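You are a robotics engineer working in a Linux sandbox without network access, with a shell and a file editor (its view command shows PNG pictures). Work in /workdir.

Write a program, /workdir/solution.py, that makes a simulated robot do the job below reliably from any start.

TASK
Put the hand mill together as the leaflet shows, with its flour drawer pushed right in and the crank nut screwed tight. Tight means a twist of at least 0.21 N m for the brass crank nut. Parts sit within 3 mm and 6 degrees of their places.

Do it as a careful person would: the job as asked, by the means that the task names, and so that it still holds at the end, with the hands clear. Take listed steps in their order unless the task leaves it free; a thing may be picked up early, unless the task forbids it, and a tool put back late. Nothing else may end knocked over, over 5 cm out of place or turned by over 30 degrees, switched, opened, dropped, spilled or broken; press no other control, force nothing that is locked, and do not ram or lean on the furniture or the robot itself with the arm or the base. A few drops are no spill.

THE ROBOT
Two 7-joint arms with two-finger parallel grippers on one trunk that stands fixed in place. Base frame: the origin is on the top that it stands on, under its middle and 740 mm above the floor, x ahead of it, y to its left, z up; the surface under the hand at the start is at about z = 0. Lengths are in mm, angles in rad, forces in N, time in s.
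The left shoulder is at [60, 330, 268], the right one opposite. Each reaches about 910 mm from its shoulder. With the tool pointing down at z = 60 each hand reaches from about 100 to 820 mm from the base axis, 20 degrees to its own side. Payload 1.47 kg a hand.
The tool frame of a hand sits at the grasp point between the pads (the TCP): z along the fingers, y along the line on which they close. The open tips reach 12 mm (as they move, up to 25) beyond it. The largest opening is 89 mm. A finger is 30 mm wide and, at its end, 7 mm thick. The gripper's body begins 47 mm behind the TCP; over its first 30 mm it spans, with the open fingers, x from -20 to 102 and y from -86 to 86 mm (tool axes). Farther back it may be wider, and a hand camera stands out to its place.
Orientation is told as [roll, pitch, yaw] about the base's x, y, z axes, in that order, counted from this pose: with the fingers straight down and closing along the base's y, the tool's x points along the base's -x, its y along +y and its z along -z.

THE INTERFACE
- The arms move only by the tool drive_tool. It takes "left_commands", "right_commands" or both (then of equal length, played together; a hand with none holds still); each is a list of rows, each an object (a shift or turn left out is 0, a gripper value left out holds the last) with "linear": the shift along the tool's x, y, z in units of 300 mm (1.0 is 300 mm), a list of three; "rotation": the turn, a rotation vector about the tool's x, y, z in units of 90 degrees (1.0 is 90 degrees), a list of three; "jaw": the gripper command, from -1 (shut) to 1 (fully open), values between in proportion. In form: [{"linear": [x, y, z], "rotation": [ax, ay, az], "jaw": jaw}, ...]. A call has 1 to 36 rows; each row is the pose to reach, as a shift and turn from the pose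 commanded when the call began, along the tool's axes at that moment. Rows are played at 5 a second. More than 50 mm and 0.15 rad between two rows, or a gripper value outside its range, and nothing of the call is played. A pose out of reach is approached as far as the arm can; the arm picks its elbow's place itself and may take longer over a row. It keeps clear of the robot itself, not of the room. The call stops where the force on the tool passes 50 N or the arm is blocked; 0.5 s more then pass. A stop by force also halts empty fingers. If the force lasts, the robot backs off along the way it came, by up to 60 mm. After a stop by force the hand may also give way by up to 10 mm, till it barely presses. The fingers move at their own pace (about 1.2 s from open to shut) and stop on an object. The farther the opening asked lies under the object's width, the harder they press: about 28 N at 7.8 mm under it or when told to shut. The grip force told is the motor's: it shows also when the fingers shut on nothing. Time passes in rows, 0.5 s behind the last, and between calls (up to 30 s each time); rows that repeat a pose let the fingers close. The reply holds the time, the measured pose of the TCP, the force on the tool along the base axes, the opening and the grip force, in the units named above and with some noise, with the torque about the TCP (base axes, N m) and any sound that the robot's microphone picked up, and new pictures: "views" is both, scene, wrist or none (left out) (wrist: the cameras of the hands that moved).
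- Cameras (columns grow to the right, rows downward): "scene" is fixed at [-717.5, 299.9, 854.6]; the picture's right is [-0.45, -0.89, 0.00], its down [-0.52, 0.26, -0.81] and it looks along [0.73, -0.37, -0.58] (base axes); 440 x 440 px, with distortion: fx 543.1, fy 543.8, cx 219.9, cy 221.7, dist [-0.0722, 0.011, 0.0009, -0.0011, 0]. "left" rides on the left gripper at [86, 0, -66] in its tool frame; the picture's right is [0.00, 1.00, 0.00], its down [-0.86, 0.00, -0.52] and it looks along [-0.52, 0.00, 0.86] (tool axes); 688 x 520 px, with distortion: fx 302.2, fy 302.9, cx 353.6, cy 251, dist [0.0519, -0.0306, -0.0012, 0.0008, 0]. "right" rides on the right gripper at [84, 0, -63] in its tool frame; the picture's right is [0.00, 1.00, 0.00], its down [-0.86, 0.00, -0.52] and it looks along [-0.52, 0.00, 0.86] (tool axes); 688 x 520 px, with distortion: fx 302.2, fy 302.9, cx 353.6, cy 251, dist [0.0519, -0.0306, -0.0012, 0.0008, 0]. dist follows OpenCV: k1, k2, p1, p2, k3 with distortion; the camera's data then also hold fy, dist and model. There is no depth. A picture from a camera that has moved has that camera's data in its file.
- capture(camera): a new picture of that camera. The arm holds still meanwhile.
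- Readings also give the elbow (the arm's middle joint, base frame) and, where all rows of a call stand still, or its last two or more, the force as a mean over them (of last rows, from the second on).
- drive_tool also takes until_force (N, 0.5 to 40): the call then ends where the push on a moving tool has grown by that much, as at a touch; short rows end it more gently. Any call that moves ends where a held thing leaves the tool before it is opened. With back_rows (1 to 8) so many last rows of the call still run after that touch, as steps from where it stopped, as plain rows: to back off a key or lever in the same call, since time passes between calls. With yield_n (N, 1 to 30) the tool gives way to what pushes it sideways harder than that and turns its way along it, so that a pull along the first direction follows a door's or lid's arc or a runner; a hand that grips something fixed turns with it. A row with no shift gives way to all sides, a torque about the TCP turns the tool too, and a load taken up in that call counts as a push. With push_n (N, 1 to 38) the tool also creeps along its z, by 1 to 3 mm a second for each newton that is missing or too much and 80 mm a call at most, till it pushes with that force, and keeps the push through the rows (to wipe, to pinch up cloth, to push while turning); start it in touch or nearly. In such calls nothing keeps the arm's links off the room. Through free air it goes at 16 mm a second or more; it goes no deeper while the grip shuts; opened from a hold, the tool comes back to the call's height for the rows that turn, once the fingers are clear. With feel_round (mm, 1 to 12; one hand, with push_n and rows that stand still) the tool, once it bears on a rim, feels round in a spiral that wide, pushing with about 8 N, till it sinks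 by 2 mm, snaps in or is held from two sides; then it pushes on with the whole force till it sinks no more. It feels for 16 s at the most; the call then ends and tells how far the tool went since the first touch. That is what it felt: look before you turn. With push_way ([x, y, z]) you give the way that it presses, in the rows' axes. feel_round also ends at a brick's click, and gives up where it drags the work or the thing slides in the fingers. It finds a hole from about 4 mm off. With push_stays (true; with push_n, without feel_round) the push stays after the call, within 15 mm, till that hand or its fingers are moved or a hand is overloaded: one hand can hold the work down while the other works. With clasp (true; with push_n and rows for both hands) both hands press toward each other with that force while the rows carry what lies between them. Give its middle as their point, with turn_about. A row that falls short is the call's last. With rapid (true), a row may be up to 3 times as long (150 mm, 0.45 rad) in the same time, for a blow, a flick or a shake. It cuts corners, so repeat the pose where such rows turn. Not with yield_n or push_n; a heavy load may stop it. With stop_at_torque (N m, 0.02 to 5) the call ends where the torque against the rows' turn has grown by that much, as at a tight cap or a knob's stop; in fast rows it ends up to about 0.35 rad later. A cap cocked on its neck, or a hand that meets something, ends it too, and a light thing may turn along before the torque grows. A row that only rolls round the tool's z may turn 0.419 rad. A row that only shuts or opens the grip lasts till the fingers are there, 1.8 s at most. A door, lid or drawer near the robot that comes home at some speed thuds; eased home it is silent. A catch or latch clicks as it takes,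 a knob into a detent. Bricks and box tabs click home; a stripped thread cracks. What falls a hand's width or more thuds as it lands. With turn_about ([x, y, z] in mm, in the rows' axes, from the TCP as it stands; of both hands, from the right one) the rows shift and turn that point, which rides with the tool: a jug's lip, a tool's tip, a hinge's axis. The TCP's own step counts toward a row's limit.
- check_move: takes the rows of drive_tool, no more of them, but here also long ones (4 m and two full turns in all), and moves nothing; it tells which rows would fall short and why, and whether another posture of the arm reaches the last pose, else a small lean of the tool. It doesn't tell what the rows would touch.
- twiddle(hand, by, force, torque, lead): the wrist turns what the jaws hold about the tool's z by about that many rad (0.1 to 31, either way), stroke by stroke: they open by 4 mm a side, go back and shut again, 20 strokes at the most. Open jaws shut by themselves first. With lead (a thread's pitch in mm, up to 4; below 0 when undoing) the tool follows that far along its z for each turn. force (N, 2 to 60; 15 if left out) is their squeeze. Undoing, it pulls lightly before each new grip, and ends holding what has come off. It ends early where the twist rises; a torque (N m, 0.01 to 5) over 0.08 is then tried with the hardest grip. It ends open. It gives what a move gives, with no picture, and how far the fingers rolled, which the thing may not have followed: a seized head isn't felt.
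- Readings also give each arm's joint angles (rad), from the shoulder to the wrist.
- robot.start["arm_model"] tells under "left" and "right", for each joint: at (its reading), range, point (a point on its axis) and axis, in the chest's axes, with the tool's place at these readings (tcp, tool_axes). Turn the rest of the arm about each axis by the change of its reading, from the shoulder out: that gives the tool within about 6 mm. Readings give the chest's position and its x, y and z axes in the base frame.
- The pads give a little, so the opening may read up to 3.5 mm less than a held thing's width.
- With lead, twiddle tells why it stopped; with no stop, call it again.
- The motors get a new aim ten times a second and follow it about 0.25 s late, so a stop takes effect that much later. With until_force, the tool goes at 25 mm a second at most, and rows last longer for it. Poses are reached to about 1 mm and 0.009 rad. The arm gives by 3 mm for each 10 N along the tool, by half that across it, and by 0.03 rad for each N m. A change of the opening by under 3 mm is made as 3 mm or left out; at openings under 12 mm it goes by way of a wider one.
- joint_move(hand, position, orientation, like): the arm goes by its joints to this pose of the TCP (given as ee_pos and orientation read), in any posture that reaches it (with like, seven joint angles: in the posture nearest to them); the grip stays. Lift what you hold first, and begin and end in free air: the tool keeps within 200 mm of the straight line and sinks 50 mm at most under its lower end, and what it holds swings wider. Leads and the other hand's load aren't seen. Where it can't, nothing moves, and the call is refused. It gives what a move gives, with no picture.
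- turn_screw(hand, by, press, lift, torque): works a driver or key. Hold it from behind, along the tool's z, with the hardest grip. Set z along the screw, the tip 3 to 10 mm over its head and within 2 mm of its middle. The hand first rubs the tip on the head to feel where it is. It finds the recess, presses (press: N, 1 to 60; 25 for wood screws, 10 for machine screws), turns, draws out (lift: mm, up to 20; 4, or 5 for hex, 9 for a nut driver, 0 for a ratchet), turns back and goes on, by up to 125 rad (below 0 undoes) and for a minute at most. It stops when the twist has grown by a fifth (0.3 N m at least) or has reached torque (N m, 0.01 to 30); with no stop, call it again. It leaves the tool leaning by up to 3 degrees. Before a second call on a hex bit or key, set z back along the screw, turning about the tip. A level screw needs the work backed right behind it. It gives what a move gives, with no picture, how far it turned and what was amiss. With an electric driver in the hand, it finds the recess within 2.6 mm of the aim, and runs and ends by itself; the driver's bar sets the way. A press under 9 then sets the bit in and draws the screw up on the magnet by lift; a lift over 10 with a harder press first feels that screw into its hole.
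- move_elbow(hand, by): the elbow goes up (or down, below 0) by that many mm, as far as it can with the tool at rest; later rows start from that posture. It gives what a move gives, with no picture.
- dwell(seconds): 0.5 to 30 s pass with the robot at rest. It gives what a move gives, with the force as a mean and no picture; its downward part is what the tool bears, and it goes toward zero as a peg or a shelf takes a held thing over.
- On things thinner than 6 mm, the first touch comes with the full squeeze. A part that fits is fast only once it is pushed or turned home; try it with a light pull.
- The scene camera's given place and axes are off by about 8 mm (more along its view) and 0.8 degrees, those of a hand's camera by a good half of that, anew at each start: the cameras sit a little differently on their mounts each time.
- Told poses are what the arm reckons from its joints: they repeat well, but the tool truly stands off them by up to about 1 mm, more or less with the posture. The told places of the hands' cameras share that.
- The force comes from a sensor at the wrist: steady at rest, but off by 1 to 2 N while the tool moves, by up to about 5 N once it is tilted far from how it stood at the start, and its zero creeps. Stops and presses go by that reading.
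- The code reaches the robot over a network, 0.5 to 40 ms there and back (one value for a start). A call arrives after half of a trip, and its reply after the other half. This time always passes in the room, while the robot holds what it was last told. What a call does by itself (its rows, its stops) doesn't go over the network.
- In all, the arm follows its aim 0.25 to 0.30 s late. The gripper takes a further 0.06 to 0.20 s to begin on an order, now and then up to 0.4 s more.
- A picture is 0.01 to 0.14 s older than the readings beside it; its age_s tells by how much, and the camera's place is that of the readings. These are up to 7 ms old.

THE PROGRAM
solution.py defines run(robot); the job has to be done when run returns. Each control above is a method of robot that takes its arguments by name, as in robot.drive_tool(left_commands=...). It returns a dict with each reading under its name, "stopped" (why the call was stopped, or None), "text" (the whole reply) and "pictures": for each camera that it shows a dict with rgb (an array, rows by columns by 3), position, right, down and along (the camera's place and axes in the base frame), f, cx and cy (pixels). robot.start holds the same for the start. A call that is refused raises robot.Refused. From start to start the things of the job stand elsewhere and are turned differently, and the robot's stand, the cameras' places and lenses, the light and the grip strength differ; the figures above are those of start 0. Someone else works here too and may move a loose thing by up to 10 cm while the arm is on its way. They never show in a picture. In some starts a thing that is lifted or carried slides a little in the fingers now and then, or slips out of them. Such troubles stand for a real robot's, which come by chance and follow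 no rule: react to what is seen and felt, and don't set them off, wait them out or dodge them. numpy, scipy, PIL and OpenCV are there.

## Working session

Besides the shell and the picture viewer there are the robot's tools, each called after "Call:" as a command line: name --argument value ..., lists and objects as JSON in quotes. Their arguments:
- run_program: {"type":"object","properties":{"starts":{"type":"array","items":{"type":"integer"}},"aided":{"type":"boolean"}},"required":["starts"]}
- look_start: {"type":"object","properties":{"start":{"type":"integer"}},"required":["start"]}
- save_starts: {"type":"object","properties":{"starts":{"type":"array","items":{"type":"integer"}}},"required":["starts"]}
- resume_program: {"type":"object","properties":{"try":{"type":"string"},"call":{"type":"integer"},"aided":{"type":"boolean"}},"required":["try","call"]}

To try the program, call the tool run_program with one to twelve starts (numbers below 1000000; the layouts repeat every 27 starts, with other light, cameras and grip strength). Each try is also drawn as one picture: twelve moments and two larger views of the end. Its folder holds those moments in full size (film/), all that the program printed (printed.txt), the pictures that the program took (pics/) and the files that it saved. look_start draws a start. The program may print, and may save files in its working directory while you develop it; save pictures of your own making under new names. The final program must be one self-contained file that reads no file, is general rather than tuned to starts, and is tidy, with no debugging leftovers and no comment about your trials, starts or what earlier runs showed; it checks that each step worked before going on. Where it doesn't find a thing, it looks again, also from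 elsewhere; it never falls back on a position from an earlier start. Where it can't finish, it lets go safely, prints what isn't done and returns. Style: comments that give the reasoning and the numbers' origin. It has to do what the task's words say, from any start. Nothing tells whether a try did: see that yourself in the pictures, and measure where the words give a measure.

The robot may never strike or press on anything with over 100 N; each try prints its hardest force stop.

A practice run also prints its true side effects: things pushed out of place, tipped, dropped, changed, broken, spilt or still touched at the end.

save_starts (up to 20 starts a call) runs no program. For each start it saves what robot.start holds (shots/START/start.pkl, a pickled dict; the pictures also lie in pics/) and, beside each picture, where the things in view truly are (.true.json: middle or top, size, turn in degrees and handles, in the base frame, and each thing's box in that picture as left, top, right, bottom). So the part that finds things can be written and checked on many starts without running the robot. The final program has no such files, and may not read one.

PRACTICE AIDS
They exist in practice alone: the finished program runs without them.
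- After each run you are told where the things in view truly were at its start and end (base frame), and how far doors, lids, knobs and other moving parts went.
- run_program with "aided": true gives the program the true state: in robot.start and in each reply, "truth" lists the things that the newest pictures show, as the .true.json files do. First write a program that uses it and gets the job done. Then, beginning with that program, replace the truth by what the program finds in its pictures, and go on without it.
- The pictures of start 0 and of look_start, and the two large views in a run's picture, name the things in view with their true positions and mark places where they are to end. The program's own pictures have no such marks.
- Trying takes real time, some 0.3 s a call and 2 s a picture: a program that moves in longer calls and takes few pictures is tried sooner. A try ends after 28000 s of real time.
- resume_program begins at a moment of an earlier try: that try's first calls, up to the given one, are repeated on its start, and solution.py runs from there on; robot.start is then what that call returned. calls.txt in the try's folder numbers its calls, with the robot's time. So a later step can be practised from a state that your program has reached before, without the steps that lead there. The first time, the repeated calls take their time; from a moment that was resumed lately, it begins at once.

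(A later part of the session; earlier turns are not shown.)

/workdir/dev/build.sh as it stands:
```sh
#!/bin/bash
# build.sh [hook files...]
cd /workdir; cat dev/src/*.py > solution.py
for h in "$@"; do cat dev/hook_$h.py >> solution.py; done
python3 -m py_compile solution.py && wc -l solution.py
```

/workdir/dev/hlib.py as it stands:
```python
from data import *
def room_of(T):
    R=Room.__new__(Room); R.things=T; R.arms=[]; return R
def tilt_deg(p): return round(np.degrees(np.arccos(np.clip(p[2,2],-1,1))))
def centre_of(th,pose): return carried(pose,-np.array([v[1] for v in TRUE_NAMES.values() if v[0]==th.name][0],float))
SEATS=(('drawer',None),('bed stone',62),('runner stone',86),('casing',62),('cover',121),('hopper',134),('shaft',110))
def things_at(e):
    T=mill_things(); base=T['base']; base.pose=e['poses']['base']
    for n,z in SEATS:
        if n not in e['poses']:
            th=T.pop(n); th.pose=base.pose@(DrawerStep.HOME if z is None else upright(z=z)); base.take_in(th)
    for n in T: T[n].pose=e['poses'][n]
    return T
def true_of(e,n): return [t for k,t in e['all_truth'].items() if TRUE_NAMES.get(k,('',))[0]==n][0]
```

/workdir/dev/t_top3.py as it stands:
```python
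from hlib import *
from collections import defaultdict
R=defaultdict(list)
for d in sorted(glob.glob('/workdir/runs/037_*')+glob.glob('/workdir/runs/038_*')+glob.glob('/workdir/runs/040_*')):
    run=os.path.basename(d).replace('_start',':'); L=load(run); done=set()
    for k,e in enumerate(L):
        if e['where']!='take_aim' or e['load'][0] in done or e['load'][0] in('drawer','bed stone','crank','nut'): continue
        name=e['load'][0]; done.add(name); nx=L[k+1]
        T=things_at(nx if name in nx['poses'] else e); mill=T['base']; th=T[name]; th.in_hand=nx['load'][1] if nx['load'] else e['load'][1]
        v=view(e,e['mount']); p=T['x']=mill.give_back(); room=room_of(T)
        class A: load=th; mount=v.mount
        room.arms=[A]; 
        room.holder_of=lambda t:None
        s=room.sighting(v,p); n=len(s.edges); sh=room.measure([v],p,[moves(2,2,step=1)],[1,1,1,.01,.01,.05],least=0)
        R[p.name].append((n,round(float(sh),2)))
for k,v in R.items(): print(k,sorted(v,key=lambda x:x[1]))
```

```bash
cd /workdir/dev; export OMP_NUM_THREADS=1 OPENBLAS_NUM_THREADS=1; ./build.sh; sed -i "s#^    run=os.path.basename(d)#    if not os.path.exists(d+'/log.pkl'): continue\n    run=os.path.basename(d)#" t_top3.py; time python3 t_top3.py
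```

```text
2888 solution.py
bed stone [(72, 0.83), (60, 0.88), (43, 0.88), (59, 0.9), (43, 0.91), (45, 0.91), (44, 0.93), (42, 0.93), (44, 0.93), (45, 0.93), (18, 0.94), (47, 0.94), (42, 0.95), (40, 0.95), (45, 0.96), (46, 0.96), (44, 0.96), (34, 0.97), (59, 0.97), (46, 0.98), (45, 0.98), (42, 1.0), (45, 1.0)]
runner stone [(62, 0.57), (57, 0.66), (54, 0.67), (27, 0.79), (27, 0.85), (28, 0.89), (28, 0.9), (31, 0.9), (24, 0.91), (26, 0.92), (27, 0.92), (29, 0.93), (30, 0.93), (27, 0.93), (28, 0.93), (30, 0.93), (26, 0.96), (28, 0.96), (26, 0.96), (29, 1.0), (26, 1.0), (28, 1.0), (29, 1.0)]
casing [(46, 0.39), (51, 0.61), (27, 0.61), (51, 0.63), (50, 0.65), (50, 0.66), (52, 0.66), (51, 0.66), (38, 0.66), (50, 0.69), (47, 0.7), (51, 0.71), (48, 0.71), (48, 0.72), (49, 0.73), (32, 0.74), (52, 0.74), (50, 0.76), (49, 0.82), (56, 0.82), (56, 0.82), (50, 0.86), (57, 0.88)]
cover [(3, 0.0), (58, 0.78), (53, 0.79), (55, 0.8), (53, 0.81), (54, 0.81), (52, 0.81), (53, 0.81), (54, 0.83), (48, 0.84), (45, 0.84), (51, 0.84), (50, 0.85), (57, 0.85), (78, 0.85), (51, 0.86), (52, 0.86), (59, 0.86), (47, 0.87), (47, 0.88), (94, 0.89), (82, 0.91), (100, 0.96)]
hopper [(158, 0.96), (164, 0.96), (160, 0.96), (158, 0.97), (158, 0.97), (160, 0.97), (156, 0.97), (157, 0.97), (154, 0.97), (156, 0.97), (151, 0.97), (159, 0.97), (156, 0.97), (158, 0.98), (160, 0.98), (160, 0.98), (156, 0.99), (157, 0.99), (157, 0.99), (160, 0.99), (160, 0.99), (156, 0.99), (156, 0.99)]
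real	0m8.339s
user	0m7.528s
sys	0m0.330s
```

```bash
cd /workdir; cat dev/src/20_parts.py dev/src/22_mill.py
```

```text
# ---------------------------------------------------------------------------------------------
# Describing things
# ---------------------------------------------------------------------------------------------
# An edge is a row of marks: place (3), the way out of the material (3), the way along (3),
# side and step. side: some edges show well only where the wall at them faces away from the camera
# (FAR) or toward it (NEAR). step: 1 where the picture gets brighter going out, -1 darker, 0 either.
ANY, FAR, NEAR = 0, -1, 1
TABLE, OAK, SAND, WALNUT, STONE, IRON, BRASS, BLUE, PAPER, STEEL, HOLE = range(11)


def circle(radius, z, side=ANY, step=0, x=0.0, y=0.0):
    """A negative radius is a hole's."""
    angles = np.linspace(0, 2 * np.pi, 4 * int(3 + abs(radius) / 3), endpoint=False)
    out = rot_z(angles)[..., 0]
    return np.c_[out * abs(radius) + (x, y, z), out * np.sign(radius), rot_z(angles)[..., 1],
                 np.tile([side, step], (len(out), 1))]


def line(start, end, out, side=ANY, step=0):
    length = np.linalg.norm(np.subtract(end, start))
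    count = 4 + int(length / 6)
    # The ends are left out: corners are rounded.
    places = np.linspace(start, end, 2 * count + 3)[2:-2:2]
    return np.c_[places, np.tile([*out, *np.subtract(end, start) / length, side, step], (count, 1))]


def rectangle(x0, x1, y0, y1, z, side=ANY, step=0, hole=False, sides=range(4)):
    """sides: 0 lies at y0, 1 at x1, 2 at y1, 3 at x0."""
    corners = np.array([(x0, y0, z), (x1, y0, z), (x1, y1, z), (x0, y1, z), (x0, y0, z)], float)
    outs = np.array([(0, -1, 0), (1, 0, 0), (0, 1, 0), (-1, 0, 0)]) * (-1 if hole else 1)
    return np.concatenate([line(corners[k], corners[k + 1], outs[k], side, step) for k in sides])


def square(width, z, side=ANY, step=0):
    """A negative width is a hole's."""
    half = abs(width) / 2
    return rectangle(-half, half, -half, half, z, side, step, hole=width < 0)


def outline_of_wall(eye, r0, z0, r1, z1, x=0.0):
    """The two lines at which a cylinder's or cone's wall turns away from an eye."""
    grazing = (r0 + (r1 - r0) * (eye[2] - z0) / (z1 - z0)) / np.hypot(eye[0] - x, eye[1])
    if abs(grazing) > 0.7:
        return []
    outs = rot_z(np.arctan2(eye[1], eye[0] - x) + np.arccos(grazing) * np.array([1, -1]))[..., 0]
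    return [line(r0 * out + (x, 0, z0), r1 * out + (x, 0, z1), out) for out in outs]


class Thing:
    """Something on the table: its shape, and where it is known to be."""

    def __init__(self, name, pieces, edges, symmetry=1, margin=2.0):
        """pieces: (material, solid); a HOLE is cut out of the pieces before it. edges: those that
        show from above. symmetry: how many turns about z look alike; 0 for a round thing."""
        self.name, self.pieces = name, pieces
        self.edges = np.concatenate(edges)
        self.symmetry, self.margin = symmetry, margin
        self.height = max(map(top_of, self.solids))
        self.middle = np.mean([bound(outline_points(self.solids), axis=0) for bound in (np.min, np.max)], axis=0)
        self.radius = np.linalg.norm(outline_points(self.solids) - self.middle, axis=1).max()
        self.pose = None  # in the base frame, while it stands
        self.in_hand = None  # in the tool's axes, while it is held
        self.fallen = False  # it may then lie any way up
        self.taken = []  # the parts that it has taken in, and how it looked before each

    @property
    def solids(self):
        return [solid for material, solid in self.pieces if material != HOLE]

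    @property
    def held(self):
        return self.in_hand is not None

    @property
    def on_table(self):
        """Whether it stands there upright."""
        return self.pose[2, 3] < 4 and self.pose[2, 2] > np.cos(0.08)

    def settle(self):
        """On the table, its height and tilt are known better than pictures tell them."""
        self.pose, self.fallen = upright(*self.pose[:2, 3], 0, yaw_of(self.pose)), False

    def edges_from(self, eye):
        """The marks to look for from a place, which is given in the thing's axes."""
        if not self.fallen:
            return self.edges
        under, walls, *sides = UNDERSIDES[self.name]
        under = np.concatenate(under)
        return np.concatenate([self.edges[self.edges[:, 2] < eye[2]], under[under[:, 2] > eye[2]], *sides]
                              + [edge for wall in walls for edge in outline_of_wall(eye, *wall)])

    def move(self, by):
        """by: a pose in the thing's own axes."""
        if self.held:
            self.in_hand = self.in_hand @ by
        else:
            self.pose = self.pose @ by

    def take_in(self, part):
        """Makes a part, where it stands, a piece of this thing."""
        own = inverse(self.pose) @ part.pose
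        self.taken.append((part, own, self.edges, self.pieces))
        edges = part.edges.copy()
        edges[:, :9] = (edges[:, :9].reshape(-1, 3) @ own[:3, :3].T).reshape(-1, 9)
        edges[:, :3] += own[:3, 3]
        self.edges = np.r_[self.edges, edges]
        self.pieces = self.pieces + [(material, *placed(own, [solid])) for material, solid in part.pieces]

    def give_back(self):
        """Makes the part that was taken in last a thing of its own again."""
        part, own, self.edges, self.pieces = self.taken.pop()
        part.pose = self.pose @ own
        return part

    def grains(self, spacing):
        """Points that fill the thing, and the material at each."""
        corners = outline_points(self.solids)
        axes = [np.linspace(low + 0.6, high - 0.6, 2 + int((high - low - 1.2) / spacing))
                for low, high in zip(corners.min(0), corners.max(0))]
        points = np.stack(np.meshgrid(*axes), -1).reshape(-1, 3)
        materials = np.full(len(points), HOLE)
        for material, solid in self.pieces:
            materials[Solids([solid]).distance(points)[:, 0] <= 0] = material
        return points[materials != HOLE], materials[materials != HOLE]


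class Shaft(Thing):
    def edges_from(self, eye):
        """In the hand, its bright top may stand against a bright wall; the dark stud under it always shows."""
        if self.held and not self.fallen:
            return np.concatenate([circle(3, 143.4, NEAR, -1), circle(3, 143.4, FAR)] + outline_of_wall(eye, 3.9, 131, 3.9, 141))
        return super().edges_from(eye)


def open_fingers():
    """The outline that the open fingers show to their hand's camera, in tool axes."""
    edges = []
    for side in (1, -1):
        pad, back = 44.75 * side, 51.6 * side
        edges += [line((-13, pad, 11.65), (13, pad, 11.65), (0, -side, 0), step=1),
                  line((-15.2, pad, 10), (-15.2, pad, -26), (0, -side, 0), step=1),
                  line((14.5, 47 * side, 11.5), (14.5, back, 11.5), (0, 0, 1), step=1),
                  line((15.35, back, 10), (15.35, back, -3), (0, side, 0), step=1)]
    fingers = Thing("fingers", [(IRON, drum(1, 0, 1))], edges)
    fingers.in_hand = np.eye(4)
    return fingers


# The leaflet is an A3 sheet that leans at 60.6 degrees; this is the middle of its lower edge.
SHEET = pose_of((0, -96.5, 0), axis_turn(np.radians(60.6), 1, 2))


IN_HOLDER = upright(z=8)  # the shaft's pose in its holder


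def mill_things():
    """The mill's parts and what else stands on the table, as measured in close-up pictures.

    Each has its origin at its foot, on the mill's axis; the drawer's lies at the foot of its
    front's inner face. The base's and the drawer's fronts look along -y, the crank's knob along x.
    """
    return {thing.name: thing for thing in [
        Thing("base",
              [(IRON, block(-75, 75, -115, 75, 0, 14)), (OAK, block(-65, 65, -70, 65, 14, 62)),
               (IRON, drum(49, 62, 70)), (HOLE, drum(42.4, 62, 71)),
               (STEEL, block(-10, 10, -10, 10, 62, 84)), (STEEL, drum(5, 84, 98))],
              [rectangle(-74.6, 74.6, -114.6, 74.6, 13.2, FAR, 1),
               rectangle(-64.8, 64.8, -69.8, 64.8, 61, ANY, -1),
               circle(48.8, 69.4, FAR, 1), circle(48.9, 62.2, NEAR, 1), circle(-42.4, 67.4, FAR, 1)],
              margin=1.5),
        Thing("drawer",
              [(OAK, block(-28, 28, 0, 70, 0, 30)), (HOLE, block(-24, 24, 4, 66, 4, 31)),
               (WALNUT, block(-31, 31, -8, 0, 0, 39)), (WALNUT, block(-9.5, 9.5, -30, -8, 10, 29))],
              [rectangle(-27.9, 27.9, 0, 69.9, 30.2, FAR, -1, sides=(1, 2, 3)),
               rectangle(-27.5, 27.5, 0, 69.5, 0, NEAR, sides=(1, 2, 3)),
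               rectangle(-24.2, 24.2, 3.9, 66, 30.5, FAR, -1, hole=True),
               rectangle(-30.7, 30.7, -7.8, -0.1, 38.6, FAR),
               line((-31, -7.5, 0), (31, -7.5, 0), (0, -1, 0), NEAR)]
              + [line((31 * side, -7, 0), (31 * side, -7, 39), (side, 0, 0), FAR) for side in (1, -1)]),
        Thing("bed stone", [(STONE, drum(29, 0, 24)), (HOLE, block(-10, 10, -10, 10, -1, 25))],
              [circle(28.9, 23.3), circle(28.9, 0, NEAR), square(-19.9, 23.8, ANY, -1)], symmetry=4),
        Thing("runner stone", [(SAND, drum(29, 0, 24)), (STEEL, drum(12.3, 24, 40)), (HOLE, drum(7, -1, 41))],
              [circle(29, 22.9, ANY, -1), circle(28.9, 0, NEAR), circle(12.1, 39.5, ANY, -1),
               square(-14, 39.5, FAR, -1)]
              + [circle(-3.4, 23.3, ANY, -1, x, y) for x, y in ((16, 0), (0, 16), (-16, 0), (0, -16))], symmetry=4),
        Thing("casing", [(OAK, drum(42, 0, 66)), (HOLE, drum(33, -1, 67))],
              [circle(42, 65.5, ANY, -1), circle(-32.9, 63.9, FAR, -1), circle(41.7, 0, NEAR)], symmetry=0),
        Thing("cover",
              [(WALNUT, drum(31, 0, 7)), (WALNUT, drum(42, 7, 15)), (WALNUT, drum(27, 15, 27)),
               (HOLE, drum(19.6, -1, 28))],
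              [circle(41.9, 14.3, FAR), circle(41.8, 6.9, NEAR), circle(26.7, 26.1, NEAR, -1),
               circle(-19.6, 25.3, ANY, -1)], symmetry=0),
        Thing("hopper",
              [(BLUE, drum(18, 0, 14)), (BLUE, drum(24, 14, 24)), (BLUE, drum(30, 24, 31)), (BLUE, drum(37, 31, 38)),
               (BLUE, drum(43.5, 38, 60)), (HOLE, drum(40, 42, 61)),
               (BRASS, drum(11.2, 42, 60)), (HOLE, drum(7.3, -1, 61))],
              [circle(43.6, 59.7, FAR), circle(43.7, 42.5, NEAR), circle(-40.5, 59.6, ANY, -1),
               circle(11.4, 59.5, ANY, -1), circle(-9.2, 59.9, FAR, -1), circle(-7.3, 57.7, NEAR, -1)], symmetry=0),
        Thing("holder", [(WALNUT, block(-40, 40, -40, 40, 0, 8)), (WALNUT, drum(15, 8, 40)), (HOLE, drum(8, 8, 41))],
              [square(79.7, 7.1, FAR), square(80, 0.4, NEAR)], symmetry=4),
        Shaft("shaft", [(STEEL, block(-5, 5, -5, 5, 0, 18)), (STEEL, drum(7.2, 18, 119)),
                        (STEEL, block(-5, 5, -5, 5, 119, 129.5)), (STEEL, drum(3.2, 129.5, 144))],
              [circle(3, 143.4)], symmetry=4),
        Thing("crank",
              [(IRON, block(-55, 76, -8, 8, 0, 5)), (IRON, drum(12.5, 0, 12)), (IRON, drum(17.5, 0, 15, x=-55)),
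               (WALNUT, drum(11, 5, 42, x=70)), (WALNUT, drum(8, 42, 46, x=70))],
              [circle(12.5, 11.1, FAR), circle(12.2, 0.2, NEAR, 1), square(-10.6, 11.8),
               circle(17.8, 13.1, FAR, 1, x=-55), circle(16, 0.2, NEAR, 1, x=-55),
               circle(11, 39.4, x=70),
               rectangle(13, 58, -8, 8, 4.8, FAR, 1, sides=(0, 2)),
               rectangle(13, 58, -8, 8, 0.5, NEAR, 1, sides=(0, 2)),
               rectangle(-36, -13, -8, 8, 4.8, FAR, 1, sides=(0, 2))]),
        Thing("nut", [(BRASS, drum(8.5, 0, 5)), (BRASS, drum(14.7, 5, 17)), (HOLE, drum(4, -1, 18))],
              [circle(14.8, 16.8, ANY, -1), circle(14.6, 4.7, NEAR), circle(-4, 16.4, ANY, -1)], symmetry=0),
        Thing("leaflet",
              [(PAPER, *placed(SHEET, [block(-210, 210, 0, 305, -7, 3)])),
               (PAPER, block(-210, 210, -96, 97, 0, 2)), (PAPER, block(-135, 135, 35, 90, 0, 220))],
              [rectangle(-210, 210, -96, 97, 2, ANY, -1, sides=(0, 1, 3)),
               line((-210, -96, 2), (-210, 53, 265), (-1, 0, 0), ANY, -1),
               line((210, -96, 2), (210, 53, 265), (1, 0, 0), ANY, -1)], margin=4),
    ]}


# For parts that have fallen: the edges that show from below, and the round walls whose outlines
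# show from the side, as (radius, height) of either end and the place of their axis.
UNDERSIDES = {
    "drawer": ([rectangle(-28, 28, 0, 70, 0, sides=(1, 2, 3)), rectangle(-30.6, 30.6, -7.6, 0, 0, sides=(0, 1, 3)),
                rectangle(-27.7, 27.7, 0, 69.7, 30.5, NEAR, sides=(1, 2, 3)), rectangle(-30.7, 30.7, -7.8, 0, 39, NEAR)], []),
    "bed stone": ([circle(29, 0), square(-23.5, 0), square(-20, 2), circle(29, 24, NEAR)], [(29, 0, 29, 24)]),
    "runner stone": ([circle(29, 0), circle(-5.4, 0.9), circle(29, 24, NEAR), circle(12.3, 40, NEAR)],
                     [(29, 0, 29, 24), (12.3, 24, 12.3, 40)]),
    "casing": ([circle(41.8, 0.4), circle(-33, 2, FAR), circle(41.5, 66, NEAR)], [(42, 0, 42, 66)]),
    "cover": ([circle(31.3, 0), circle(-19.6, 0), circle(41.7, 7, FAR), circle(41.7, 15, NEAR), circle(27, 27, NEAR)], []),
    "hopper": ([circle(18, 0), circle(-15.5, 0), circle(24.6, 14), circle(43.6, 42.5, FAR), circle(43.6, 60, NEAR)],
               [(18, 0, 18, 14), (22.3, 20, 43.6, 41.5), (43.6, 42.5, 43.6, 60)]),
    "shaft": ([square(10, 0.3, FAR), circle(2.8, 143.5, NEAR)], [(7, 18, 7, 119), (3.6, 131, 3.6, 142.5)],
              circle(6.8, 18), circle(6.8, 119), square(9.8, 129.4),
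              *[line((x, y, z0), (x, y, z1), (x / 7, y / 7, 0)) for x, y in product((-5, 5), repeat=2) for z0, z1 in ((0, 18), (119, 129.5))]),
    "crank": ([circle(12.5, 0, FAR), circle(12.8, 11.5, NEAR), square(-10.4, 0), circle(17.2, 0, FAR, x=-55),
               circle(17.2, 15, NEAR, x=-55), rectangle(13, 76, -8, 8, 0, FAR, sides=(0, 1, 2)),
               rectangle(13, 58, -8, 8, 5, NEAR, sides=(0, 2)), rectangle(-36, -13, -8, 8, 0, FAR, sides=(0, 2)),
               circle(9, 45, NEAR, x=70)], [(10.5, 12, 11, 39, 70)]),
    "nut": ([circle(8.8, 0), circle(-4.5, 0.5), circle(14.7, 5), circle(14.7, 17, NEAR)], [(14.7, 5, 14.7, 17)])}
```

```bash
cd /workdir; cat dev/src/40_move.py; cat dev/ed.py
```

```text
# ---------------------------------------------------------------------------------------------
# Keeping clear, and moving
# ---------------------------------------------------------------------------------------------
OPEN = 88.8  # the largest opening
TRAVEL_SLACK = 15.0  # kept on top of all margins while an arm goes by its joints
CARRY_LEG = 90.0  # a move by the joints takes a second or so: a load then goes at 0.1 m/s
SWEEP = np.array([450, 450, 300, 350, 150, 200, 60.0])  # roughly, mm of arm moved per rad


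def outline_points(solids, corners=None):
    """Points round the foot and the top of solids: enough to tell whether they would touch."""
    points = []
    for pose, (a, b, half_height, radius) in solids:
        if radius:
            angles = np.linspace(0, 2 * np.pi, corners or (10 if radius > 15 else 4), endpoint=False)
            rim = radius * np.c_[np.cos(angles), np.sin(angles)]
        else:
            rim = [(x, y) for x in np.linspace(-a, a, 2 + int(a / 12))
                   for y in np.linspace(-b, b, 2 + int(b / 12)) if abs(x) == a or abs(y) == b]
        points += [carried(pose, np.array([(x, y, z) for x, y in rim]))
                   for z in (-half_height, half_height)]
    return np.concatenate(points)


class Clearance:
    """Tells the slack of one arm: its least distance from anything, less the margin for it.

    The margins follow the models' accuracy: fingers and things are known to a millimetre or two,
    the links' spheres to about 10 mm, the wall to about 15 mm.
    """

    def __init__(self, arm, opening, load=(), skip=(), load_skip=None, other_q=None):
        """load: solids that the hand holds, in tool axes. skip: things left out. load_skip: things
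        that the load is meant to meet; given this, it may meet the table, too. other_q: postures
        of the other arm to keep clear of, instead of its present one."""
        self.arm = arm
        room = arm.room
        hand = hand_spheres(opening)
        points = outline_points(load) if load else np.zeros((0, 3))
        self.hand = np.r_[hand, np.c_[points, np.zeros(len(points))]]
        self.radius = np.r_[LINKS[:, 4], self.hand[:, 3]]
        self.grown = self.radius + np.select([self.radius > 40, self.radius > 10], [10, 3], 0.5)
        is_load = self.radius == 0
        self.on_table = np.where(is_load & (load_skip is not None), -np.inf, self.grown)
        solids = MAST + room.unknown
        margins, names = [6.0] * len(solids), [""] * len(solids)
        for name, thing in room.things.items():
            if name not in skip and thing.pose is not None and thing is not arm.load:
                solids += placed(room.pose_now(thing), thing.solids)
                margins += [thing.margin] * len(thing.solids)
                names += [name] * len(thing.solids)
        self.solids = Solids(solids)
        self.allowance = (self.grown[:, None] + margins).astype(np.float32)
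        self.allowance[np.ix_(is_load, np.isin(names, list(load_skip or ())))] = -np.inf
        other = room.other(arm)
        centres, radii = other.spheres(other.q if other_q is None else other_q, hand_spheres(other.opening))
        self.other = centres.reshape(-1, 3)
        # The robot itself stops the arms when their links' spheres are still 20 mm apart.
        self.other_radius = np.resize(radii + 14 * (radii > 40), len(self.other))
        self.walls = room.walls
        link = np.r_[LINKS[:, 0], np.full(len(self.hand), 6)]
        self.moving = np.arange(len(link)) >= 5  # the first five spheres are the fixed pedestal
        outer = (link == 6) & (self.radius != 7) & ~is_load  # the spheres inside the pads add nothing
        # The robot itself keeps the hand 22 mm off the pedestal and upper arm.
        self.own_pairs = [(np.flatnonzero(outer), np.flatnonzero(link <= 1), 24),
                          (np.flatnonzero(np.isin(link, (4, 5)) | is_load), np.flatnonzero(link <= 1), 8),
                          (np.flatnonzero(outer | is_load), np.flatnonzero(np.isin(link, (2, 3))), 8)]

    def surroundings(self, centres, which):
        """The chosen spheres' slacks toward each solid, the table, each wall and the other arm."""
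        grown = self.grown[which, None]
        to_other = (cdist(centres.reshape(-1, 3), self.other) - self.other_radius).min(1)
        slacks = [self.solids.distance(centres) - self.allowance[which],
                  centres[..., 2:] - self.on_table[which, None],
                  -(centres[..., :2] @ self.walls[:, :2].T + self.walls[:, 2]) - grown - 15,
                  to_other.reshape(len(centres), -1, 1) - grown - 8]
        return [each.min(1) for each in slacks]

    def of_hand(self, tools):
        centres = np.array([carried(tool, self.hand[:, :3]) for tool in tools])
        return np.hstack(self.surroundings(centres, slice(len(LINKS), None))).min(1)

    def is_among_things(self, tool):
        """Whether the hand or its load reaches into anything that stands in the room."""
        return self.surroundings(carried(tool, self.hand[None, :, :3]), slice(len(LINKS), None))[0].min() < -2

    def slacks(self, q):
        """A row for each posture, with a column for each thing that the arm might touch."""
        centres, _ = self.arm.spheres(q, self.hand)
        slacks = self.surroundings(centres[:, self.moving], self.moving)
        for far, near, margin in self.own_pairs:
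            gaps = np.linalg.norm(centres[:, far, None] - centres[:, None, near], axis=-1)
            gaps -= self.radius[far, None] + self.radius[near] + margin
            slacks.append(gaps.min((1, 2))[:, None])
        return np.hstack(slacks)

    def of_postures(self, q):
        return self.slacks(q).min(1)

    def best_posture(self, tools):
        """(cost, posture) to begin with for going straight through the poses, or None.

        In straight moves the arm changes its joints as little as it can, so each posture is
        followed by the nearest one at the next pose.
        """
        steps = [tools[0]]
        for goal in tools[1:]:
            steps += between(steps[-1], goal, 35, 0.3)
        if self.of_hand(steps).min() < 0:
            return None
        trail = []
        for tool in steps:
            options = self.arm.postures(tool)
            if not len(options):
                return None
            trail.append(options[cdist(trail[-1], options).argmin(1)] if trail else options)
        trail = np.stack(trail, 1)
        trail = trail[np.abs(np.diff(trail, axis=1)).max((1, 2), initial=0) < 0.45]
        cost = self.arm.strain(trail).max(1, initial=0)
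        order = np.argsort(cost)
        for begin in range(0, len(order), 24):
            batch = order[begin:begin + 24:2]
            slack = self.of_postures(trail[batch].reshape(-1, 7)).reshape(len(batch), -1).min(1)
            if slack.max() >= 0:
                total = np.where(slack >= 0, cost[batch] + 4 / (slack + 2).clip(2, 20), np.inf)
                return total.min(), trail[batch[total.argmin()], 0]
        return None


class Journey:
    """Finds postures between which an arm can go by its joints, from one posture to another."""

    def __init__(self, clearance, start, goal, slack):
        self.clearance, self.arm, self.slack = clearance, clearance.arm, slack
        self.ends = np.array([start, goal])
        # An end that lies within one thing's margin is no excuse for entering another's.
        slacks = clearance.slacks(self.ends)
        self.end_slacks = np.minimum(slacks, slacks.min(1, keepdims=True).clip(0))

    def spare(self, q):
        """The slack asked for tapers toward the ends, which may lie close to things."""
        near = cdist(q * SWEEP, self.ends * SWEEP)[..., None]
        asked = np.minimum((self.end_slacks - 0.5 + 0.002 * self.slack * near).min(1), self.slack)
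        return (self.clearance.slacks(q) - asked).min(1)

    @staticmethod
    def steps(a, b):
        return np.linspace(a, b, 3 + int(np.abs((b - a) * SWEEP).sum() / 25))

    def toll(self, a, b):
        """What a leg costs on top of its length."""
        q = self.steps(a, b)
        if self.spare(q[2::5]).min() < 0 or self.spare(q).min() < 0:
            return np.inf
        # A load is best carried no more tilted than it is at the ends.
        tilts = np.arccos(-self.arm.frames(np.r_[self.ends, q])[1][:, 6, 2, 2].clip(-1, 1))
        return 2500 * max(0.0, tilts.max() - tilts[:2].max() - 0.25) if self.arm.load else 0.0

    def shortest(self, nodes):
        """The best route over way points, or None; a leg is tested only once a route wants it."""
        nodes = np.r_[self.ends, nodes[self.spare(nodes) >= 0]]
        length = cdist(nodes * SWEEP, nodes * SWEEP)
        cost, tested = length + length ** 2 / 3000 + 60, set()
        for _ in range(500):
            total, before = dijkstra(cost, indices=0, return_predecessors=True)
            if not np.isfinite(total[1]):
                break
            route = [1]
            while route[0]:
                route.insert(0, before[route[0]])
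            legs = [leg for leg in zip(route, route[1:]) if leg not in tested]
            if not legs:
                return list(nodes[route])
            for a, b in legs:
                tested |= {(a, b), (b, a)}
                cost[a, b] = cost[b, a] = cost[a, b] + self.toll(nodes[a], nodes[b])
        return None

    def grow(self, tree, toward):
        """Adds a branch to a tree (a list of routes), as far as it is free; tells whether it got there."""
        route = tree[cdist([toward * SWEEP], [each[-1] * SWEEP for each in tree]).argmin()]
        q = self.steps(route[-1], toward)
        free = 1
        while free < len(q) and self.spare(q[free:free + 3]).min() >= 0:
            free += 3
        if free > 1:
            tree.append(route + [q[:free][-1]])
        return free >= len(q)

    def explore(self, nodes):
        """For narrow ways: trees grow from both ends toward random postures till they meet."""
        trees, random = [[[end]] for end in self.ends], self.arm.random
        for count in range(1500):
            one, other = trees[count % 2], trees[1 - count % 2]
            middle = one[random.integers(len(one))][-1] if count % 4 < 2 else random.choice(nodes)
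            size = len(one)
            self.grow(one, np.clip(middle + random.normal(0, 0.25, 7), self.arm.low + 0.1, self.arm.high - 0.1))
            if len(one) > size and self.grow(other, one[-1][-1]):
                route = trees[0][-1] + trees[1][-1][-2::-1]
                return self.shortest(np.array(route[1:-1])) or route
        return None

    def route(self):
        if self.toll(*self.ends) == 0:
            return list(self.ends)
        nodes = self.arm.way_points(*self.ends)
        return self.shortest(nodes) or (self.explore(nodes) if self.slack < TRAVEL_SLACK else None)


def between(start, goal, step, turn):
    """Evenly spaced poses on the straight way from start to goal, without start."""
    six = six_of(inverse(start) @ goal)
    count = int(max(np.linalg.norm(six[:3]) / step, np.linalg.norm(six[3:]) / turn)) + 1
    return [start @ small_move(six * k / count) for k in range(1, count + 1)]


class Arm(Build):
    """One arm with its hand: readings and moves."""

    def __init__(self, name, robot, room):
        super().__init__(name, robot.start)
        self.robot, self.room = robot, room
        self.random = np.random.default_rng(1)
        self.load = self.hold = None  # the thing in the hand, and the grip on it
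        self.read(robot.start)
        self.aim = self.tool  # the commanded pose, from which rows count
        self.home = self.q  # where it waits while the other arm works
        self.mount = np.zeros(6)
        self.camera = inverse(self.tool) @ told_pose(robot.start["pictures"][name])

    def read(self, reply):
        turn = Rotation.from_euler("xyz", reply[self.name + "_orientation"]).as_matrix()
        self.tool = pose_of(reply[self.name + "_ee_pos"], turn) @ DOWN
        self.q = np.array(reply[self.name + "_joint angles"]) * self.signs
        self.opening = reply[self.name + "_grip_width"]
        self.force = np.array(reply[self.name + "_contact_force"])
        self.moment = np.array(reply[self.name + "_moment"])

    def call(self, control, aim, **arguments):
        """Runs a control that is meant to leave the commanded pose at aim."""
        reply = getattr(self.robot, control)(**arguments)
        self.room.last_arm = self
        for arm in self.room.arms:
            arm.read(reply)
        # Readings scatter by up to 1.5 mm about the commanded pose, so the aim is the better guess
        # of it, unless the call ended elsewhere. A touch puts the tool off it, too.
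        went_there = is_near(self.tool, aim, *((6, 0.06) if "until_force" in arguments else (2, 0.02)))
        self.aim = aim if went_there and not reply["stopped"] and "push_n" not in arguments else self.tool
        told = "held thing left" in (reply["stopped"] or "")
        for arm in self.room.arms:
            # A shaft that slides may be caught again by its square, or by its 7 mm stud.
            if arm.load and (arm.opening < 5 if arm.load.name == "shaft" else told or arm.opening < arm.hold.width - 6):
                thing = arm.unload()
                raise Trouble(f"the {thing.name} slipped out of the fingers", thing)
        return reply

    def pads(self):
        """The middle of the pads' hold, in the held thing's axes."""
        return inverse(self.load.in_hand) @ upright(z=finger_reach(self.hold.width) - 6)

    def unload(self):
        thing = self.load
        thing.pose = self.tool @ thing.in_hand
        thing.in_hand = self.load = None
        return thing

    def play(self, poses, opening=None, **options):
        rows = []
        for pose in poses:
            six = six_of(inverse(self.aim) @ pose)
            rows.append({"linear": (six[:3] / 300).tolist(),
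                         "rotation": (six[3:] / (np.pi / 2)).tolist()})
            if opening is not None:
                rows[-1]["jaw"] = float(np.clip(2 * opening / OPEN - 1, -1, 1))
        return self.call("drive_tool", poses[-1], **{self.name + "_commands": rows}, **options)

    def straight(self, goal, step=25, **options):
        """Goes straight to a pose at step mm a row. Tells whether it got there unstopped."""
        poses = between(self.aim, goal, step, 0.12)
        for rows in (poses[begin:begin + 36] for begin in range(0, len(poses), 36)):
            if self.play(rows, **options)["stopped"]:
                return False
            if not is_near(self.tool, rows[-1], 12, 0.15):
                raise Trouble(f"the {self.name} arm could not follow its way")
        return True

    def go(self, goal, step=25):
        """A straight move through free air."""
        if not self.straight(goal, step):
            raise Trouble(f"the {self.name} hand was held up on its way")

    def grip(self, opening):
        aim = self.aim
        self.play([aim], opening)
        self.aim = aim

    def view_of(self, picture):
        # A picture comes without readings, but with the place of its camera.
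        tool = told_pose(picture) @ inverse(self.camera)
        return View(picture, tool, self.mount, self.room.robot_spheres())

    def look(self):
        return self.view_of(self.robot.capture(camera=self.name)["pictures"][self.name])

    def clearance(self):
        """For the arm as it is now. A load may slide on the way, so it also counts as hanging lower."""
        hangs = [upright(z=sag) @ self.load.in_hand for sag in (0, 15)] if self.load else []
        load = [solid for pose in hangs for solid in placed(pose, self.load.solids)]
        return Clearance(self, self.opening, load)

    def rise(self, height):
        """Backs straight up, till hand and load are out of things and over that height, or room runs out."""
        clearance = self.clearance()
        lowest = (carried(self.aim, clearance.hand[:, :3])[:, 2] - clearance.hand[:, 3]).min()
        q, by = self.q, 0
        slack = min(clearance.of_postures(q[None])[0], 0)
        while by < max(height - lowest, 45) or (by < 150 and clearance.is_among_things(raised(self.aim, by))):
            options = self.postures(raised(self.aim, by + 15))
            q = options[cdist([q], options).argmin()] if len(options) else None
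            # At first the fingers may still be round a thing.
            if q is None or (by >= 60 and clearance.of_postures(q[None])[0] < slack):
                break
            by += 15
        self.play(between(self.aim, raised(self.aim, by), 12, 1), until_force=15)

    def way_points(self, start, goal):
        """Postures to travel by: above both ends, and scattered over the arm's reach."""
        found = []
        for end in (start, goal):
            for height in (30, 70, 120, 180, 250):
                options = self.postures(raised(self.tool_at(end), height))
                found += list(options[np.argsort(cdist([end], options)[0])[:1]])
        while len(found) < 170:
            place = self.random.uniform([-150, -650, -100], [650, 650, 170]) + self.shoulder
            options = self.postures(upright(*place, self.random.uniform(0, 7)) @ DOWN)
            if len(options):
                # Mostly easy postures, but some like those at the ends, should these be odd.
                like = (start, goal, None, None)[len(found) % 4]
                cost = (self.strain(options * [1, 1, 1, 1, 1, 1, 0]) if like is None
                        else cdist([like[:6]], options[:, :6])[0])
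                q = options[cost.argmin()]
                share = np.linalg.norm((q - [start, goal])[:, :6] * SWEEP[:6], axis=1) + 1
                q[6] = (start[6] * share[1] + goal[6] * share[0]) / share.sum()
                q[6] = np.clip(q[6] + self.random.normal(0, 0.4), -2.8, 2.8)
                found.append(q)
        # Postures round the direct way, for where the arm has to change its build on the way.
        nearby = np.linspace(start, goal, 60) + self.random.normal(0, 0.3, (60, 7))
        return np.r_[found, nearby[self.room_to_limits(nearby).min(1) > 0.1]]

    def try_travel(self, goal):
        """Goes to a posture by the joints, round all that is known to be in the way."""
        if self.clearance().is_among_things(self.aim):
            self.rise(0)
        for _ in range(3):
            routes = (Journey(self.clearance(), self.q, goal, slack).route() for slack in (TRAVEL_SLACK, 6))
            route = next(filter(None, routes), None)
            if not route:
                break
            # With the upper arm upright, two joints share one axis and may end otherwise than asked.
            if (all(self.leg(a, b) for a, b in zip(route, route[1:]))
                    or is_near(self.tool, self.tool_at(goal), 3, 0.03)):
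                return True
        return False

    def travel(self, goal):
        if not self.try_travel(goal):
            raise Trouble(f"the {self.name} arm found no free way")

    def leg(self, start, goal):
        """joint_move takes another posture where the tool would stray 200 mm from the straight
        line or sink by 50 mm, so a leg is halved till it keeps well within that."""
        q = np.linspace(start, goal, 9)
        places = self.frames(q)[0][:, 6]
        stray = np.linalg.norm(places - np.linspace(places[0], places[-1], 9), axis=1).max()
        sink = places[[0, -1], 2].min() - places[:, 2].min()
        hurried = self.load and np.linalg.norm(places[-1] - places[0]) > CARRY_LEG
        if stray > 80 or sink > 20 or np.abs(goal - start)[:6].max() > 1.2 or hurried:
            return self.leg(start, q[4]) and self.leg(q[4], goal)
        tool = self.tool_at(goal)
        turn = (tool @ DOWN)[:3, :3]
        yaw = np.arctan2(turn[1, 0], turn[0, 0])
        rest = rot_z(-yaw) @ turn
        angles = np.array([np.arctan2(-rest[1, 2], rest[1, 1]), np.arctan2(-rest[2, 0], rest[0, 0]), yaw])
        try:
            reply = self.call("joint_move", tool, hand=self.name, position=tool[:3, 3].tolist(),
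                              orientation=angles.tolist(), like=(goal * self.signs).tolist())
        except self.robot.Refused:
            return False
        if reply["stopped"]:
            raise Trouble(f"the {self.name} arm met something on its way")
        return np.abs(self.q - goal).max() < 0.3
def sub(f,a,b,n=1):
    f=f if '/' in f else '/workdir/dev/src/'+f+'.py'
    s=open(f).read(); assert s.count(a)>=1,(f,a); assert n!=1 or s.count(a)==1,(f,a,s.count(a)); open(f,'w').write(s.replace(a,b))
def cut(f,a,b,new):
    """replace from a up to (not including) b"""
    f=f if '/' in f else '/workdir/dev/src/'+f+'.py'
    s=open(f).read(); assert s.count(a)==1,(f,a,s.count(a)); i=s.index(a); j=s.index(b,i+1) if b else len(s); open(f,'w').write(s[:i]+new+s[j:])
```

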